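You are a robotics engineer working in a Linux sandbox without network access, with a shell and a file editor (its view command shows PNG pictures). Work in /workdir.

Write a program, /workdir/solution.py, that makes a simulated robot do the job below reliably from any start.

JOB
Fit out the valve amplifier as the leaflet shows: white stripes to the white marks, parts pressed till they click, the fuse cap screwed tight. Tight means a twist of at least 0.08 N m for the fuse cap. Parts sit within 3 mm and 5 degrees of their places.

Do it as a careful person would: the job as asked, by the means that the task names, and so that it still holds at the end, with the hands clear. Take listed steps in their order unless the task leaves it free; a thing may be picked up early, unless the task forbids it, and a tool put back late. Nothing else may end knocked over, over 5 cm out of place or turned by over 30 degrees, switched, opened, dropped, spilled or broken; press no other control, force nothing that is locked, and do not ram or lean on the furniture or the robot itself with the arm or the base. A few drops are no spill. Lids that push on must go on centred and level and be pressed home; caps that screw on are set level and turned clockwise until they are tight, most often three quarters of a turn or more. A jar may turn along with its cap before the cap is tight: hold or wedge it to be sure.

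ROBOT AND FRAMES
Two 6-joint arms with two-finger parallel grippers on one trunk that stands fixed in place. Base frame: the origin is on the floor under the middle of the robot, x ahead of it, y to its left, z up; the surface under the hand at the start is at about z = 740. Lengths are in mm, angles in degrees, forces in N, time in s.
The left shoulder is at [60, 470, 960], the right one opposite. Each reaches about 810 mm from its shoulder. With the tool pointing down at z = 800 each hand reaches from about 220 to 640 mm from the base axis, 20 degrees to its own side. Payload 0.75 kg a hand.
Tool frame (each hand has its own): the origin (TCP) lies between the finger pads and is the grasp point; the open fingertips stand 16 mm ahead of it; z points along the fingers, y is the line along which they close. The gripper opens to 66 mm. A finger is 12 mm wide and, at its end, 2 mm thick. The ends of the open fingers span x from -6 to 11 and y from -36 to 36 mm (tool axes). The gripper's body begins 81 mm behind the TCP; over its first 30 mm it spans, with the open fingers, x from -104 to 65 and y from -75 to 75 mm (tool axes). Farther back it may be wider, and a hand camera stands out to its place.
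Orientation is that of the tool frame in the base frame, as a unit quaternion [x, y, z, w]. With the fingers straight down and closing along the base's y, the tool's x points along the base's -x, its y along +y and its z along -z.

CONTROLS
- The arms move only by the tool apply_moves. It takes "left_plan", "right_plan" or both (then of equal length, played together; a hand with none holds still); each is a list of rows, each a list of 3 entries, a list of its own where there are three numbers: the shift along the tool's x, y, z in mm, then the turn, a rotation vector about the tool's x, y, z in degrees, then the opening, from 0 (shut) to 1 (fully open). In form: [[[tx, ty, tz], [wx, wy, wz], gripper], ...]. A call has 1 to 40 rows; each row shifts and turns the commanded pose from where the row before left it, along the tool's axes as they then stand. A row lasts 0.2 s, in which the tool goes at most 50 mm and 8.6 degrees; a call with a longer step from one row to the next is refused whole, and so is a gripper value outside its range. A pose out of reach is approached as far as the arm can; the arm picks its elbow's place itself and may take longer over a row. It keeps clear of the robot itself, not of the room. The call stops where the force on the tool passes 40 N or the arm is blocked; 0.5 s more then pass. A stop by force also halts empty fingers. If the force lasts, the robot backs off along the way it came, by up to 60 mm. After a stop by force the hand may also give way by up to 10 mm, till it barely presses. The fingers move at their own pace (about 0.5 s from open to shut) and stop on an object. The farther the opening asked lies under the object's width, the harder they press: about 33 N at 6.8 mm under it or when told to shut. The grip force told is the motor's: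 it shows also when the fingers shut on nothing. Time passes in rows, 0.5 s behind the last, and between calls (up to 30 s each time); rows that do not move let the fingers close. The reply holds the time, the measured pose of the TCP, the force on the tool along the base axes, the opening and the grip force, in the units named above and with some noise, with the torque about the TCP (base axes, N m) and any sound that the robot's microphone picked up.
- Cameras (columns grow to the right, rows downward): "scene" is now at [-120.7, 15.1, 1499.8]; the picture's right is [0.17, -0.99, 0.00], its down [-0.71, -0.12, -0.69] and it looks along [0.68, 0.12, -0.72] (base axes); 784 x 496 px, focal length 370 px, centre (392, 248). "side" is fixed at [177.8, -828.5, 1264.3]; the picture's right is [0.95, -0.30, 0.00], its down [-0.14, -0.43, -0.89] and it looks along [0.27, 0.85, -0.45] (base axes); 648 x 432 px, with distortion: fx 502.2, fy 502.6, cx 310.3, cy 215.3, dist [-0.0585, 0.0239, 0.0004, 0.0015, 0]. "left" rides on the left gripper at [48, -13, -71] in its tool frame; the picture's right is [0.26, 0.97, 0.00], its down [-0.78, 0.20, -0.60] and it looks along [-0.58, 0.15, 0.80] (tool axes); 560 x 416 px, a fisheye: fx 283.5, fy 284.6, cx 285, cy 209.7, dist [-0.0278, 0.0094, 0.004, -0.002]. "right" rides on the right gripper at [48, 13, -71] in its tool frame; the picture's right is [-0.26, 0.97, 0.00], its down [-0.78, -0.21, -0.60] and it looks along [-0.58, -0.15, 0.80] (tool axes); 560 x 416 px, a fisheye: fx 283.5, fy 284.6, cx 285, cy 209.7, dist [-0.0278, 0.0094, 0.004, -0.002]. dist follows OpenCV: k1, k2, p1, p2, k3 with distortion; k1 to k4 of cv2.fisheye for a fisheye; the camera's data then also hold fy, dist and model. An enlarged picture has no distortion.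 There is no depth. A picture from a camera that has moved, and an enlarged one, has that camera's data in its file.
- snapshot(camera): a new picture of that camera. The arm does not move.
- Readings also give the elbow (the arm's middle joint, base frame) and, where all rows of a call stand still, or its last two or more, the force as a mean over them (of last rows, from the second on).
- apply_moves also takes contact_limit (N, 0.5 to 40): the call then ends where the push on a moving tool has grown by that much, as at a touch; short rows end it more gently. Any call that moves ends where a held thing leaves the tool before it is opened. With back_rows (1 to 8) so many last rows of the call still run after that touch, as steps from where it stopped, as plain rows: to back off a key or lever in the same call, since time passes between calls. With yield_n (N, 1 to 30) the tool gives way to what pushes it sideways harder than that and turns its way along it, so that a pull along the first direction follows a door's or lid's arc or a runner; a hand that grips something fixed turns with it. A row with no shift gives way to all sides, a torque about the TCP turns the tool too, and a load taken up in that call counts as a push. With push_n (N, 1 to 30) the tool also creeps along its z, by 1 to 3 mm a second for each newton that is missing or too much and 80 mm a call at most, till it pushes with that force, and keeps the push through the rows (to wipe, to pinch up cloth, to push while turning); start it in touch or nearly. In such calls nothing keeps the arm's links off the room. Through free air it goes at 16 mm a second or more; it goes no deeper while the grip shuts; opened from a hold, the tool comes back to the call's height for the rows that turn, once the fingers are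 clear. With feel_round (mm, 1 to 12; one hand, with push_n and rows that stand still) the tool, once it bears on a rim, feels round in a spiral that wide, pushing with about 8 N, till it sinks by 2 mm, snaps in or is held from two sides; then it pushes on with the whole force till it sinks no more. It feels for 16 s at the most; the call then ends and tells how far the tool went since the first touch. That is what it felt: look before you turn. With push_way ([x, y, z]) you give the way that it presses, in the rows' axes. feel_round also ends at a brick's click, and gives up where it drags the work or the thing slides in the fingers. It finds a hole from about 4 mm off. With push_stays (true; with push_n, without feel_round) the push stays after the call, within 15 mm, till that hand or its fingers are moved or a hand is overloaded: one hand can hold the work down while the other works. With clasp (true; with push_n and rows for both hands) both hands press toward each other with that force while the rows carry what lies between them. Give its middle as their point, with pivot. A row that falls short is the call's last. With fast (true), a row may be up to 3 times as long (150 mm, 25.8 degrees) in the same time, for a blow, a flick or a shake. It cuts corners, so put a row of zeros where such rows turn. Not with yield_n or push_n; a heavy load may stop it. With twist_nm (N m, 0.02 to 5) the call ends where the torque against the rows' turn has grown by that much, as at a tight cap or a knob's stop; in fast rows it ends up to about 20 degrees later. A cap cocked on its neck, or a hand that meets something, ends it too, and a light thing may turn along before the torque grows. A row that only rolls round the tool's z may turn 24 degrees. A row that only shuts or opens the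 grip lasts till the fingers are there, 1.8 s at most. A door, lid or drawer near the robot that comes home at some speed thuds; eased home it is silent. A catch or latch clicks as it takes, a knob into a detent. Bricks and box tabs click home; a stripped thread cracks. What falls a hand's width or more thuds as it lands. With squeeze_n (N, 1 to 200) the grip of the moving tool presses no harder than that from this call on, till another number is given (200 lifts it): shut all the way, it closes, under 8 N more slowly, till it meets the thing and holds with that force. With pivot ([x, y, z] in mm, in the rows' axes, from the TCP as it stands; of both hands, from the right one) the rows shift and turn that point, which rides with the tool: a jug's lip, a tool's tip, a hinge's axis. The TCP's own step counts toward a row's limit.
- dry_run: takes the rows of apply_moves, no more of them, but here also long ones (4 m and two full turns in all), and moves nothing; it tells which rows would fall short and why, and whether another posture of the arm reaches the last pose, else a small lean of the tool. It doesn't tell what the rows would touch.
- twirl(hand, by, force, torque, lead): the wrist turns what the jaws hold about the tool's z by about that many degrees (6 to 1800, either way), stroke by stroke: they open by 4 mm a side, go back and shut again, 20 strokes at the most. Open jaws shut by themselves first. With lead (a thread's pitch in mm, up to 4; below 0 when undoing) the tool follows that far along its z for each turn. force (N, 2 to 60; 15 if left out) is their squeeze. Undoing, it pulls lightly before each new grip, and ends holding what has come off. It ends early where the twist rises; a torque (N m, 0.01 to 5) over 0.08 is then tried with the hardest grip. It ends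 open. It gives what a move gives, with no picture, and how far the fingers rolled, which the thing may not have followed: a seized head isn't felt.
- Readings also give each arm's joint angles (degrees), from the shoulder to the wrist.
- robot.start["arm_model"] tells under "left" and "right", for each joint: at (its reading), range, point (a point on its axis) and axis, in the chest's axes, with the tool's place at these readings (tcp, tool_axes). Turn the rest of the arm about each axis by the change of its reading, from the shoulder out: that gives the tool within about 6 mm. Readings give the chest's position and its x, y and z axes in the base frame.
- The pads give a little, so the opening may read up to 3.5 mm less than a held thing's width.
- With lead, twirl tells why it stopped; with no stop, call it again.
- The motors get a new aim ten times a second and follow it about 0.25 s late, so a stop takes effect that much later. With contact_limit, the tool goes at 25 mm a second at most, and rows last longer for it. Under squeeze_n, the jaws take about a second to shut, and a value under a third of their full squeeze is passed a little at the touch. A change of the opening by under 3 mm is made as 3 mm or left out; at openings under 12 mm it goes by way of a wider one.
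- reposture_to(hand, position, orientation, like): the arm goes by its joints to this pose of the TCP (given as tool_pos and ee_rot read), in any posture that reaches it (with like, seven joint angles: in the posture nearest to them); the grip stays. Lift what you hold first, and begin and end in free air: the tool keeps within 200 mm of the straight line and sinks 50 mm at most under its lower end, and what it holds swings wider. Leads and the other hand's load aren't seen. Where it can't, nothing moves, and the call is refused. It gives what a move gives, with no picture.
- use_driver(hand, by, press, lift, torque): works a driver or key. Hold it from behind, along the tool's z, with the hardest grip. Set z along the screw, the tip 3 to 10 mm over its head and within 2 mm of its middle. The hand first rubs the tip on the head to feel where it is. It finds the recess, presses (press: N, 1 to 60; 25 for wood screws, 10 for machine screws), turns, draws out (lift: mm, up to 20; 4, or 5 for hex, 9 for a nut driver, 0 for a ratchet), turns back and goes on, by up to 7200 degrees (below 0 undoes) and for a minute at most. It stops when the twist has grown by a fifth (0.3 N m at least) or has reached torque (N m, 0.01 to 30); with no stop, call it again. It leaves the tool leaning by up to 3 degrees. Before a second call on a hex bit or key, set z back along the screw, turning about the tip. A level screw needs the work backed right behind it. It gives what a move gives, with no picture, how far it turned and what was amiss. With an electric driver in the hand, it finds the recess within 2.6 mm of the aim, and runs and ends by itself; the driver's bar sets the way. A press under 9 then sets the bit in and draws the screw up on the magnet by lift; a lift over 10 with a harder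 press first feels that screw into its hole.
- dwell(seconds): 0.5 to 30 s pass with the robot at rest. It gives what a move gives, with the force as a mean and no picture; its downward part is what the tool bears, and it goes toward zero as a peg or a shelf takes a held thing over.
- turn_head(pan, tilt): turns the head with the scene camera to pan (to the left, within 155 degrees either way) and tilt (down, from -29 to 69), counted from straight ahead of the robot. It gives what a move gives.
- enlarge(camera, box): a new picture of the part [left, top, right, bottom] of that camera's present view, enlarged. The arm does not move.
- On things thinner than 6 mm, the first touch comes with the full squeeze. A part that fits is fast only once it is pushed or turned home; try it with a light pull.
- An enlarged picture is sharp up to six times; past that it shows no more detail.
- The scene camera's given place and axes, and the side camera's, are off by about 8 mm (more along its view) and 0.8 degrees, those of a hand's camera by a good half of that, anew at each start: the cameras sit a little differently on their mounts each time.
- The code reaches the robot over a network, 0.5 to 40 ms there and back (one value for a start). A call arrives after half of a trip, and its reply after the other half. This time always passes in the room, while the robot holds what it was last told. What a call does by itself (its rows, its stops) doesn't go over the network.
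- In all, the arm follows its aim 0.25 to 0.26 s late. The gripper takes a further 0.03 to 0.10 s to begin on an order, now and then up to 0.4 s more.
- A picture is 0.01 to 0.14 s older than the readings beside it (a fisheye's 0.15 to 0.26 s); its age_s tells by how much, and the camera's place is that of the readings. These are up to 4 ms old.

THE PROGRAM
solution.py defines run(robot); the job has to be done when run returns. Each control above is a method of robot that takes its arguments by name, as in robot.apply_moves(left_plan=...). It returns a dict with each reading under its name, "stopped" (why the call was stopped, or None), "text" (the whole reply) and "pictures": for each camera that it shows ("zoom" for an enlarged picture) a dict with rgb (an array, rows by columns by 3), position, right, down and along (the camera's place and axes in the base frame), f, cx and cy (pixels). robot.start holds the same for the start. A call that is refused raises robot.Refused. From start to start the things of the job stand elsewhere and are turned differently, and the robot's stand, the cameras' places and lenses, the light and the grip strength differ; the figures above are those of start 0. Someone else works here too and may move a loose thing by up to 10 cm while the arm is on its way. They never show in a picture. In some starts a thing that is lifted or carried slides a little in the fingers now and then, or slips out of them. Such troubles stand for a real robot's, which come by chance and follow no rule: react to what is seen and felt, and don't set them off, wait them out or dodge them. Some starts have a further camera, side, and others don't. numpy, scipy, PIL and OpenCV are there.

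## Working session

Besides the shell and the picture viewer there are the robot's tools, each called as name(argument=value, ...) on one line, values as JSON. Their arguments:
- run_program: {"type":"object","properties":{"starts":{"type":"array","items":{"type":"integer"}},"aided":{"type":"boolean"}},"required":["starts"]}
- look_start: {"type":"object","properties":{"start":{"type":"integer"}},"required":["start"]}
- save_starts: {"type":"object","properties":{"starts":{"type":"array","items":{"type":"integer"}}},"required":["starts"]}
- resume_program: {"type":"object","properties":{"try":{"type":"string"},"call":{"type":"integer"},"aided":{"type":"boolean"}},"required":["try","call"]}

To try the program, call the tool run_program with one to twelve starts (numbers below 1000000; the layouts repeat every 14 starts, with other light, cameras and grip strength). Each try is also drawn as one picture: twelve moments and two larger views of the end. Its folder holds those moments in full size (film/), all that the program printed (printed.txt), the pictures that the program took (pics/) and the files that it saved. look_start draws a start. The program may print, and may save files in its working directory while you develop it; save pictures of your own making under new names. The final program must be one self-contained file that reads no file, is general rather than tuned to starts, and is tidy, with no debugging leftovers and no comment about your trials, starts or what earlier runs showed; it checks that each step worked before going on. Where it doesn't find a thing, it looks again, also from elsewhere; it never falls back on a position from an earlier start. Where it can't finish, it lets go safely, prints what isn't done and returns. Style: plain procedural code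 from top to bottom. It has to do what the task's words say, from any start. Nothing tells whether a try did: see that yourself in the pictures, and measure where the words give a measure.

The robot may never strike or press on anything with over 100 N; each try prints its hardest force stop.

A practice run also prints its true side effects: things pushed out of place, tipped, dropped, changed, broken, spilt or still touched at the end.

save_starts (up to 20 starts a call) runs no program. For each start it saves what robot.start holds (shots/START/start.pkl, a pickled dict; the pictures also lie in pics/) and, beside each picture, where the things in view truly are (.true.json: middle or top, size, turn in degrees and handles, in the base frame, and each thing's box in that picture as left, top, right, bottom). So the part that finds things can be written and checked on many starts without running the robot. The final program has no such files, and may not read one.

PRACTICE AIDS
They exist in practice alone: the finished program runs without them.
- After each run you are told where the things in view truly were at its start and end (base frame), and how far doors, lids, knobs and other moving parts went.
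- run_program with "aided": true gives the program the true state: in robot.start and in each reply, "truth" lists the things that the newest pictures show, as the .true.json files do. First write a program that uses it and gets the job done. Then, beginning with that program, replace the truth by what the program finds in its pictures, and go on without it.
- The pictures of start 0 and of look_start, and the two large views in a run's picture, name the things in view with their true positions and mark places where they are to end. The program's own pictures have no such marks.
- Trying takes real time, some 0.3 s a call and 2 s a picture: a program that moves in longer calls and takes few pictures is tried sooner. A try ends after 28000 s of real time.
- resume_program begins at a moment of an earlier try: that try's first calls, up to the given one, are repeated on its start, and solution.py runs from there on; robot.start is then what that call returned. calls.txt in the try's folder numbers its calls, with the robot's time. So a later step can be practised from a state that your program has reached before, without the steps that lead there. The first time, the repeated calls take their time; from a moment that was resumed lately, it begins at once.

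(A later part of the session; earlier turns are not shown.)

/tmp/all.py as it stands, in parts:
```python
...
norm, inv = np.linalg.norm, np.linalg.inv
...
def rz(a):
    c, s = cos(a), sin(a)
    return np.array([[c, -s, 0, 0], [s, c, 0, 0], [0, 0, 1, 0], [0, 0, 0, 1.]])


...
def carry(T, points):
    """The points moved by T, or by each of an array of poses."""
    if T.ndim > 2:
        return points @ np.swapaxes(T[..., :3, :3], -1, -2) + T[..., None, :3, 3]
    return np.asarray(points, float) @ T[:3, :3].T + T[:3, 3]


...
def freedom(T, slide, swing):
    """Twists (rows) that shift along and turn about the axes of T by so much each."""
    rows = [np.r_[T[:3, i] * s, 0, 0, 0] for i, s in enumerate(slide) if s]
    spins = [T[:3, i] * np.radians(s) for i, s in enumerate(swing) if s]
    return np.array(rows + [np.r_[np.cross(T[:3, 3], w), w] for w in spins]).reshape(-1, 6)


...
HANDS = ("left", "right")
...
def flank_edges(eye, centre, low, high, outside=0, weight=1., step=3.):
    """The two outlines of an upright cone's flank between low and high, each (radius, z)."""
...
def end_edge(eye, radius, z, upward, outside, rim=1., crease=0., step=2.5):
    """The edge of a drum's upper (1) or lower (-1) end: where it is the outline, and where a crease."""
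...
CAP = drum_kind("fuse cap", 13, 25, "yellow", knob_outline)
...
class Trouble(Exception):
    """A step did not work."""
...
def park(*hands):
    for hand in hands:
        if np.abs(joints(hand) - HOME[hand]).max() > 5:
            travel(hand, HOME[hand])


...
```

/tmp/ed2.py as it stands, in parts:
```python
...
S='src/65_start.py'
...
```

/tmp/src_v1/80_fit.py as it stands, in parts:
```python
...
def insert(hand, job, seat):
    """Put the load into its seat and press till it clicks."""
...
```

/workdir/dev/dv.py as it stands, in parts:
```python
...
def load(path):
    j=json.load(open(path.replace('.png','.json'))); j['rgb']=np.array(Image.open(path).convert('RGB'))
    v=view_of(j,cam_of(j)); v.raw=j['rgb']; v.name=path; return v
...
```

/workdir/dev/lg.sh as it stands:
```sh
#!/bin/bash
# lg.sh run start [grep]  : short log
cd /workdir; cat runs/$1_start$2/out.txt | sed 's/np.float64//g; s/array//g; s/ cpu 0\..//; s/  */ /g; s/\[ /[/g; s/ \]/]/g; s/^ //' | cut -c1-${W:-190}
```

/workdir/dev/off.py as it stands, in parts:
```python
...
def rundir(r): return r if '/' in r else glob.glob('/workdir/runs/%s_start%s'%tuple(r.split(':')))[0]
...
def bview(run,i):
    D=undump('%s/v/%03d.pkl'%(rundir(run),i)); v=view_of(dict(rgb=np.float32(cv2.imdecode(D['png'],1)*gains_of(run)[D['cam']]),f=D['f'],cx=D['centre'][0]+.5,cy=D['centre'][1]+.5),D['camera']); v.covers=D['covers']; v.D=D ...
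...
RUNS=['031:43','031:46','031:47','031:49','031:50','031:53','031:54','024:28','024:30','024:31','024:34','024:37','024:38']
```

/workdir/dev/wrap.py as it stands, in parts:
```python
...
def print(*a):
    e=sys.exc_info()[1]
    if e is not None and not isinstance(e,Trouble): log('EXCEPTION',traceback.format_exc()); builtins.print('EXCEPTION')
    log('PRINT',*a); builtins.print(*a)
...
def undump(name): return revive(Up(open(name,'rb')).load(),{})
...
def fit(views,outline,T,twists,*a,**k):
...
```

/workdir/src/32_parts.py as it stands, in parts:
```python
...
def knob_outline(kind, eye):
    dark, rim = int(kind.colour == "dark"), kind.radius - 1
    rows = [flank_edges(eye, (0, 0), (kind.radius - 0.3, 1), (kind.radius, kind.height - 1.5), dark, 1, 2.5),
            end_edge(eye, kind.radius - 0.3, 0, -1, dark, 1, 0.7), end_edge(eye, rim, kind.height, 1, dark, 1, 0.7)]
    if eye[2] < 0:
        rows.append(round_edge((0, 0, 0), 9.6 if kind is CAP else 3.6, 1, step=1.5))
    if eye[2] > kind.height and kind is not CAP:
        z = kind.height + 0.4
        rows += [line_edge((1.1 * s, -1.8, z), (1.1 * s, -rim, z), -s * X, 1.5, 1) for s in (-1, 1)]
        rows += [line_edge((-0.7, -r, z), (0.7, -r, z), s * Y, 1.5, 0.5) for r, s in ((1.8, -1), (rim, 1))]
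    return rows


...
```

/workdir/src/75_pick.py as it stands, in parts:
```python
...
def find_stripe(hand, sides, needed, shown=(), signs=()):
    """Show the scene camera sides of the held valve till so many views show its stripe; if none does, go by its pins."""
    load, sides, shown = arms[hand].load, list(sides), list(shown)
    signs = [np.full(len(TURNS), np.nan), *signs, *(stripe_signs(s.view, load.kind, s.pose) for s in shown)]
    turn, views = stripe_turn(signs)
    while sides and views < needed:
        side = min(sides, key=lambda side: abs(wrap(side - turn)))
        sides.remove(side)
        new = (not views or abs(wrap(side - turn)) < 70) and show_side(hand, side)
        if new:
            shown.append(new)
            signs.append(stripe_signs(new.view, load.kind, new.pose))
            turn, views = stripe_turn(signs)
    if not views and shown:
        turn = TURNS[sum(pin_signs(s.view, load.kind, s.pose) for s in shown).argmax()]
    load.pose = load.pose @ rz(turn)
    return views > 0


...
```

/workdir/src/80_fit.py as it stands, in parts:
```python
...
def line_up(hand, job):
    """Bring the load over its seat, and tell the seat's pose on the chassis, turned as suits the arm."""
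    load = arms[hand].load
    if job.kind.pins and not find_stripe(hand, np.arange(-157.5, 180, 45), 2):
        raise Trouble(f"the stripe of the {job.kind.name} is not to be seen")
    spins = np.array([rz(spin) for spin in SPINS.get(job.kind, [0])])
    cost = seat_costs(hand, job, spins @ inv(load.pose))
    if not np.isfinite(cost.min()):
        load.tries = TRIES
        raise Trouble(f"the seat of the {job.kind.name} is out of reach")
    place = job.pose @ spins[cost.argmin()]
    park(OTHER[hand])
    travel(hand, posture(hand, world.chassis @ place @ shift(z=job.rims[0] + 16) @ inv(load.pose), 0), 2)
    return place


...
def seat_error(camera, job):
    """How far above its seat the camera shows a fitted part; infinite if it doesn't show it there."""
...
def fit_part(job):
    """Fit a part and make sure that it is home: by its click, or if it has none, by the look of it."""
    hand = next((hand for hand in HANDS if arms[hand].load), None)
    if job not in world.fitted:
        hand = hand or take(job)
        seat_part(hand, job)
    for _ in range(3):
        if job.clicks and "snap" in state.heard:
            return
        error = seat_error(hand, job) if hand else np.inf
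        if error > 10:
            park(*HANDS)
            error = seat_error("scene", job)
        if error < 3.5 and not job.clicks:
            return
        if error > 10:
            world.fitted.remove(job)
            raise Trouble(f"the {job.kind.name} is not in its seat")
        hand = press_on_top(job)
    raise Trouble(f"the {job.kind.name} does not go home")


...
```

View /workdir/view/a.png

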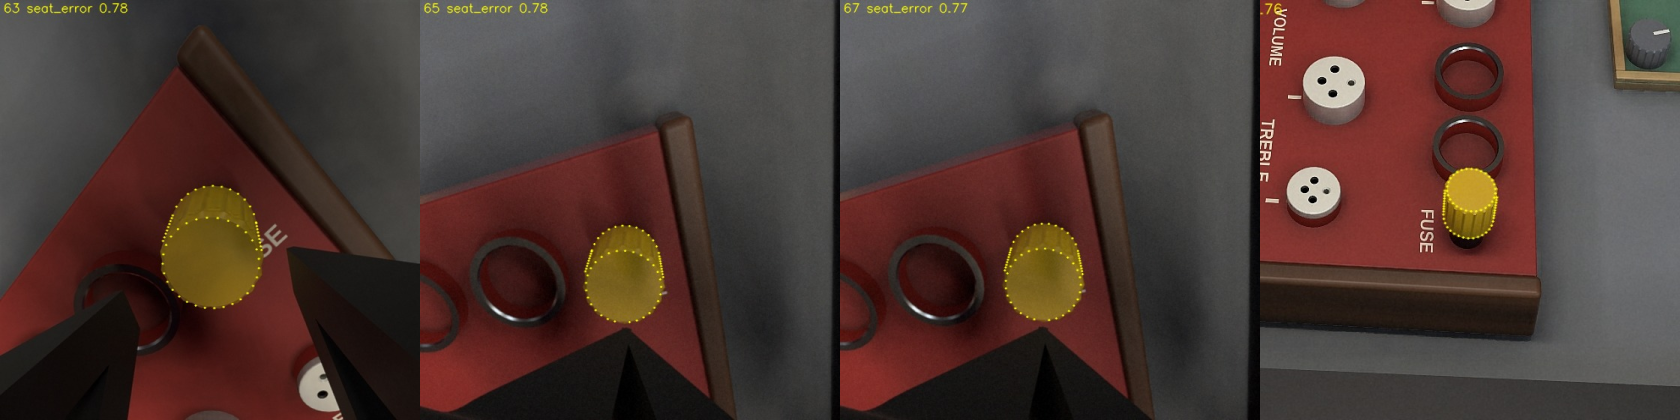

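```bash
cd /workdir; export OMP_NUM_THREADS=1 OPENBLAS_NUM_THREADS=1; cat > /tmp/k1.py <<'E'
exec(open('/workdir/dev/off.py').read())
def outl(kind,bev,foot):
    def f(eye):
        dark, rim = int(kind.colour == "dark"), kind.radius - bev
        rows = [flank_edges(eye, (0, 0), (kind.radius - foot, 1), (kind.radius, kind.height - 1.5), dark, 1, 2.5),
            end_edge(eye, kind.radius - foot, 0, -1, dark, 1, 0.7), end_edge(eye, rim, kind.height, 1, dark, 1, 0.7)]
        return np.vstack(rows)
    return f
for run in RUNS[:7]+['034:142','034:146']:
    d=rundir(run)
    for p in sorted(glob.glob(d+'/v/*_seat_error.pkl')):
        i=int(p.split('/')[-1][:3]); S=undump(p); v=bview(run,i); T=S['T']
        loc=carry(inv(v.D['chassis']),T[:3,3])
        if abs(loc[0]-118)<3 and abs(loc[2]-18)<2:
            v.covers=S['covers']; out=[]
            for bev,foot in ((1,.3),(.6,.3),(.3,.3),(0.3,0),(0,0)):
                r=fit([v],outl(CAP,bev,foot),T,freedom(T,(1.5,1.5,4),(1,1,0)),4); out.append('%.1f/%.2f'%((inv(T)@r.pose)[2,3],r.score))
            print(run,i,v.D['cam'],*out)
E
python /tmp/k1.py
```

```text
031:43 62 right 3.8/0.80 2.2/0.78 1.2/0.75 0.5/0.76 0.7/0.72
031:47 60 right 2.9/0.77 1.6/0.70 1.6/0.68 1.0/0.72 0.2/0.72
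031:49 77 right 5.9/0.76 4.0/0.69 4.4/0.72 3.3/0.71 2.5/0.68
031:49 79 left 4.5/0.84 3.3/0.73 4.0/0.72 1.7/0.74 1.4/0.72
031:50 62 right 5.8/0.79 3.9/0.74 4.7/0.74 2.0/0.74 2.6/0.78
031:53 65 right 4.0/0.75 2.8/0.66 2.5/0.63 2.1/0.64 1.3/0.62
031:54 67 right 3.3/0.73 2.1/0.69 2.3/0.69 1.8/0.68 0.9/0.73
034:142 63 right 4.3/0.76 2.5/0.70 3.0/0.70 0.6/0.70 1.4/0.79
034:142 65 left 3.5/0.78 1.3/0.68 2.5/0.67 -0.1/0.70 0.4/0.71
034:142 67 left 3.6/0.77 1.7/0.67 3.2/0.68 0.6/0.70 0.7/0.73
034:142 76 scene 1.3/0.76 0.4/0.83 -0.1/0.81 -0.3/0.84 -0.8/0.85
034:146 63 right 4.6/0.77 4.4/0.71 5.0/0.72 2.5/0.71 1.6/0.68
034:146 65 right 5.5/0.80 3.1/0.78 1.5/0.70 1.0/0.74 2.2/0.73
034:146 67 right 4.6/0.81 4.0/0.79 2.6/0.69 1.7/0.73 2.4/0.72
034:146 76 scene 0.6/0.74 0.1/0.82 -0.3/0.83 -0.4/0.85 -0.8/0.83
```

```bash
cd /workdir; cat > /tmp/e.py <<'E'
import sys; sys.path.insert(0,'/workdir/dev'); from sub import *
sub('src/32_parts.py','''    dark, rim = int(kind.colour == "dark"), kind.radius - 1
    rows = [flank_edges(eye, (0, 0), (kind.radius - 0.3, 1), (kind.radius, kind.height - 1.5), dark, 1, 2.5),
            end_edge(eye, kind.radius - 0.3, 0, -1, dark, 1, 0.7), end_edge(eye, rim, kind.height, 1, dark, 1, 0.7)]
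''','''    dark = int(kind.colour == "dark")
    foot, rim = kind.radius - np.array((0, 0.2) if kind is CAP else (0.3, 1))
    rows = [flank_edges(eye, (0, 0), (foot, 1), (kind.radius, kind.height - 1.5), dark, 1, 2.5),
            end_edge(eye, foot, 0, -1, dark, 1, 0.7), end_edge(eye, rim, kind.height, 1, dark, 1, 0.7)]
''')
sub('src/80_fit.py','''        if error > 10:
            park(*HANDS)
            error = seat_error("scene", job)
''','''        if error > 3.5:
            park(*HANDS)
            error = min(error, seat_error("scene", job))
''')
E
python /tmp/e.py; W=150 sh dev/lg.sh 034 142 | grep -E "JOB|look_closely|lies_as|find_load|find_stripe|pick_up|set_down|twist|survey|show score|end_is" | cut -d' ' -f2- | sed 's/fit v//; s/moved.*\]$//' | head -130
```

```text
#44 survey 20s 15 of 15 transfo/s88(611,-327) capacit/l75(673,-177) capacit/l75(609,-258) fuse ca/s86(519,-336) black k/s82(494,-253) brown-b/l46
#75 survey 20s 15 of 15 transfo/s88(611,-327) capacit/l75(678,-178) capacit/l75(609,-258) fuse ca/s86(519,-336) black k/s82(494,-253) brown-b/l4
#75 ======== JOB 0 transformer cover
#77 look_closely v31 transformer cover standing 97/97s moved [-1. 2. 2.] 0
#82 pick_up [] ('transformer cover', 'right', 'z40 t-18 turn-0', 'cost 1.4', True, ([610.4, -325.7, 747.5]), 'q', ([15.4, 40.7, 76.2, -3.2, 45.7
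#119 ======== JOB 1 fuse
#121 look_closely v48 fuse standing 41/68s moved [0. 1. -2.] 0
#126 pick_up [] ('fuse', 'right', 'z31 t-0 turn-180', 'cost 0.3', True, ([554.4, -178.9, 746.5]), 'q', ([30.8, 56.6, 45.1, 0.3, 78.6, -59.4]))
#144 ======== JOB 2 fuse cap
#146 look_closely v56 fuse cap standing 68/68s 35/35i moved [1. 1. 1.] 0
#151 pick_up [] ('fuse cap', 'right', 'z15 t-0 turn-30', 'cost 0.3', True, ([520.9, -335.8, 749.1]), 'q', ([15.9, 36.1, 87.6, 0.4, 55.5, 135.6])
#207 survey 13s 12 of 12 capacit/l76(610,-258) capacit/l75(678,-179) black k/s82(494,-253) brown-b/l45(761,422) large v/l64(603,408) large v/l59
#207 ======== JOB 2 fuse cap
#238 ======== JOB 3 capacitor
#241 look_closely v78 capacitor lying 90/82l 59/55l moved [-2. 1. 2.] 0
#246 pick_up [] ('capacitor', 'right', 'z20 t-100 turn90', 'cost 0.1', False, ([608. , -256.9, 763.1]), 'q', ([20.9, 57.4, 47.1, 2.8, 65.5, -14.
#247 lies_as_it_did ['right'] (True, (0.76), 'z21 t-100 turn90')
#249 80 scene show score 0.93 sup 89 
#251 lies_as_it_did ['right'] (True, (0.82), 'z21 t-100 turn90')
#277 ======== JOB 4 capacitor
#280 look_closely v89 capacitor lying 83/70l 56/44l moved [-2. 1. 1.] 1
#284 pick_up [] ('capacitor', 'right', 'z21 t80 turn-66', 'cost 4.0', False, ([677.6, -178. , 763.2]), 'q', ([23.6, 62. , 39.3, 1.7, 53. , -74.1
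#285 lies_as_it_did ['right'] (True, (0.68), 'z21 t81 turn-66')
#287 91 scene show score 0.93 sup 93 
#289 lies_as_it_did ['right'] (True, (0.75), 'z21 t81 turn-66')
#313 ======== JOB 5 small valve
#315 look_closely v100 small valve lying 62/59l 39/23l moved [-1. 1. -2.] 0
#319 pick_up [] ('small valve', 'left', 'z18 t90 turn-90', 'cost 2.1', False, ([538. , 422.1, 755.1]), 'q', ([7.5, 38.1, 84.7, -0.7, 57.5, 103.5
#320 lies_as_it_did ['left'] (True, (0.6), 'z18 t90 turn-90')
#322 102 scene show score 0.59 sup 36 
#324 103 scene show score 0.54 sup 33 
#326 104 scene show score 0.77 sup 41 
#328 105 scene show score 0.76 sup 40 
#328 find_stripe ['left', 1] True cpu 1.3
#330 lies_as_it_did ['left'] (True, (0.64), 'z18 t94 turn79')
#339 108 scene show score 0.74 sup 51 
#341 109 scene show score 0.77 sup 52 
#341 find_stripe ['right', 2] True
#361 ======== JOB 6 small valve
#364 look_closely v116 small valve lying 58/48l 40/30l moved [-0. -3. -2.] 0
#368 pick_up [] ('small valve', 'left', 'z18 t-90 turn105', 'cost 9.2', False, ([692.3, 339.2, 755.2]), 'q', ([12.9, 62.8, 37.3, 2.3, 65.2, -100
#369 lies_as_it_did ['left'] (True, (0.59), 'z18 t-91 turn105')
#371 118 scene show score 0.66 sup 42 
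#371 find_stripe ['left', 1] True
#373 lies_as_it_did ['left'] (np.False_, (0.41), 'z18 t-90 turn138')
#374 lies_as_it_did ['left'] (True, (0.42), 'z18 t-90 turn138')
#376 121 scene show score 0.70 sup 45 
#376 find_stripe ['left', 1] True
#378 lies_as_it_did ['left'] (True, (0.44), 'z18 t-90 turn137')
#388 124 scene show score 0.81 sup 56 
#390 125 scene show score 0.79 sup 54 
#390 find_stripe ['right', 2] True
#410 ======== JOB 7 brown-based valve
#414 look_closely v133 brown-based valve lying 34/30l 30/6l moved [-18. -4. 8.] 16
#419 look_closely v136 brown-based valve lying 53/33l 39/11l moved [2. -2. -3.] 1
#424 look_closely v139 brown-based valve lying 53/33l 39/10l moved [-1. 0. -0.] 0
#429 look_closely v142 brown-based valve lying 49/31l 39/11l moved [-0. -0. 0.] 0
#437 pick_up [] ('brown-based valve', 'left', 'z10 t60 turn-96', 'cost 9.3', False, ([746.6, 410.6, 762.3]), 'q', ([10.2, 60.8, 47.2, -25.4, 43.
#438 lies_as_it_did ['left'] (False, (0.48), 'z7 t62 turn-96')
#440 144 scene show score 0.66 sup 58 
#442 145 scene show score 0.65 sup 38 
#444 146 scene show score 0.64 sup 56 
#446 147 scene show score 0.61 sup 37 
#446 find_stripe ['left', 1] False cpu 1.4
#448 lies_as_it_did ['left'] (True, (0.43), 'z6 t62 turn70')
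#458 150 scene show score 0.72 sup 71 
#460 151 scene show score 0.66 sup 63 
#460 find_stripe ['right', 2] True
#480 ======== JOB 8 screen
#483 look_closely v158 screen lying 70/60l 70/60l moved [-4. -2. 4.] 177
#487 pick_up [] ('screen', 'left', 'z38 t90 turn90', 'cost 0.1', False, ([490.8, 372.4, 765.5]), 'q', ([14.8, 26.2, 106.7, -0.8, 46.1, 25.2])) c
#488 lies_as_it_did ['left'] (True, (0.59), 'z37 t89 turn90')
#490 160 scene show score 0.80 sup 76 
#492 161 scene show score 0.79 sup 62 
#492 end_is_closed [] (np.True_, (0.04556789398193306))
#494 lies_as_it_did ['left'] (True, (0.72), 'z37 t88 turn90')
#549 ======== JOB 9 screen
#552 look_closely v182 screen lying 59/57l 59/56l moved [-0. 0. -0.] 1
#556 pick_up [] ('screen', 'left', 'z38 t90 turn-93', 'cost 0.8', False, ([374.7, 269.9, 756.6]), 'q', ([29.7, 18. , 122.6, -2.7, 37. , -42.9]))
#557 lies_as_it_did ['left'] (True, (0.54), 'z40 t88 turn-93')
#559 184 scene show score 0.76 sup 76 
#561 185 scene show score 0.92 sup 74 
#561 end_is_closed [] (np.False_, (1.069250464439392))
#563 lies_as_it_did ['left'] (True, (0.69), 'z38 t-90 turn-87')
#601 ======== JOB 10 large valve
#604 look_closely v200 large valve lying 58/57l 23/19l moved [-3. -2. -0.] 0
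#611 pick_up [] ('large valve', 'left', 'z36 t90 turn-90', 'cost 0.1', False, ([545.5, 215. , 765.2]), 'q', ([24.8, 50. , 61.1, -1.4, 69. , -90
#612 lies_as_it_did ['left'] (True, (0.48), 'z36 t90 turn-90')
#614 202 scene show score 0.57 sup 69 
#616 203 scene show score 0.65 sup 74 
#618 204 scene show score 0.74 sup 81 
#620 205 scene show score 0.80 sup 86 
#620 find_stripe ['left', 1] True cpu 1.0
#622 lies_as_it_did ['left'] (True, (0.52), 'z35 t90 turn50')
#631 208 scene show score 0.69 sup 82 
#633 209 scene show score 0.71 sup 80 
#633 find_stripe ['right', 2] True
#653 ======== JOB 11 large valve
#656 look_closely v216 large valve lying 54/53l 23/18l moved [-2. 2. 1.] 1
#660 pick_up [] ('large valve', 'left', 'z11 t-90 turn81', 'cost 2.2', False, ([602.6, 409.4, 761.7]), 'q', ([3.6, 45.1, 71.2, 7.1, 54.6, 19.8]
#661 lies_as_it_did ['left'] (True, (0.56), 'z10 t-91 turn81')
#663 218 scene show score 0.67 sup 75 
#665 219 scene show score 0.65 sup 77 
#667 220 scene show score 0.70 sup 72 
#669 221 scene show score 0.74 sup 76 
#669 find_stripe ['left', 1] False cpu 1.0
#671 lies_as_it_did ['left'] (True, (0.53), 'z10 t-90 turn-98')
#680 224 scene show score 0.73 sup 86 
#682 225 scene show score 0.67 sup 75 
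#682 find_stripe ['right', 2] True
#702 ======== JOB 12 black knob
#704 look_closely v232 black knob standing 79/63s 79/63s 79/62s moved [1. -1. 1.] 0
#708 pick_up [] ('black knob', 'right', 'z12 t-24 turn-45', 'cost 12.0', False, ([495.8, -254.4, 749.2]), 'q', ([18.9, 31.8, 100.1, 32.2, 37.2,
#713 set_down ['right'] [290. -155.1 740.] cpu 1.4
#716 look_closely v233 black knob standing 80/65s 57/47s 56/47s moved [-0. 6. -1.] 0
#720 pick_up [] ('black knob', 'left', 'z12 t-24 turn165', 'cost 3.5', True, ([289.5, -148.8, 738.8]), 'q', ([72.8, 64.3, 38.6, -12.7, 56.8, 33
#724 twist 0.3
#733 twist 0.1
#739 ======== JOB 13 grey knob
#742 look_closely v240 grey knob standing 81/78s 81/77s 80/77s moved [1. -1. 1.] 0
#746 pick_up [] ('grey knob', 'right', 'z12 t-24 turn-165', 'cost 12.0', False, ([281. , -266.6, 740.9]), 'q', ([27.5, 15.2, 134.3, 41. , 37.5,
#751 set_down ['right'] [290. -155.1 740.] cpu 1.7
#754 look_closely v241 grey knob standing 82/74s 82/74s 82/74s moved [-1. 3. -0.] 0
#758 pick_up [] ('grey knob', 'left', 'z12 t-24 turn165', 'cost 3.2', True, ([289.2, -152.3, 739.7]), 'q', ([73.1, 65.5, 36.1, -12.8, 58.1, 32.
#762 twist 0.0
#767 twist -0.0
#772 ======== JOB 14 grey knob
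#775 look_closely v248 grey knob standing 80/66s 80/66s 80/66s moved [1. -1. 1.] 0
#779 pick_up [] ('grey knob', 'right', 'z12 t-24 turn-150', 'cost 13.7', False, ([422. , -145.9, 748.9]), 'q', ([32.8, 41.9, 80.4, 25.1, 65.6, 
#784 set_down ['right'] [290. -155.1 740.] cpu 1.6
```

```bash
cd /workdir; cat > /tmp/e.py <<'E'
import sys; sys.path.insert(0,'/workdir/dev'); from sub import *
sub('src/80_fit.py','''    if job.kind.pins and not find_stripe(hand, np.arange(-157.5, 180, 45), 2):
        raise Trouble(f"the stripe of the {job.kind.name} is not to be seen")
''','''    if job.kind.pins:
        find_stripe(hand, np.arange(-157.5, 180, 45), 2)
''')
sub('src/75_pick.py','''    load.pose = load.pose @ rz(turn)
    return views > 0
''','''    load.pose = load.pose @ rz(turn)
''')
E
python /tmp/e.py; sh dev/build.sh dev/tr.py; cp -r src /tmp/src_035; df -h /workdir | tail -1
```

```text
2806 solution.py
/dev/vda        252G  7.3G   74G   9% /
```

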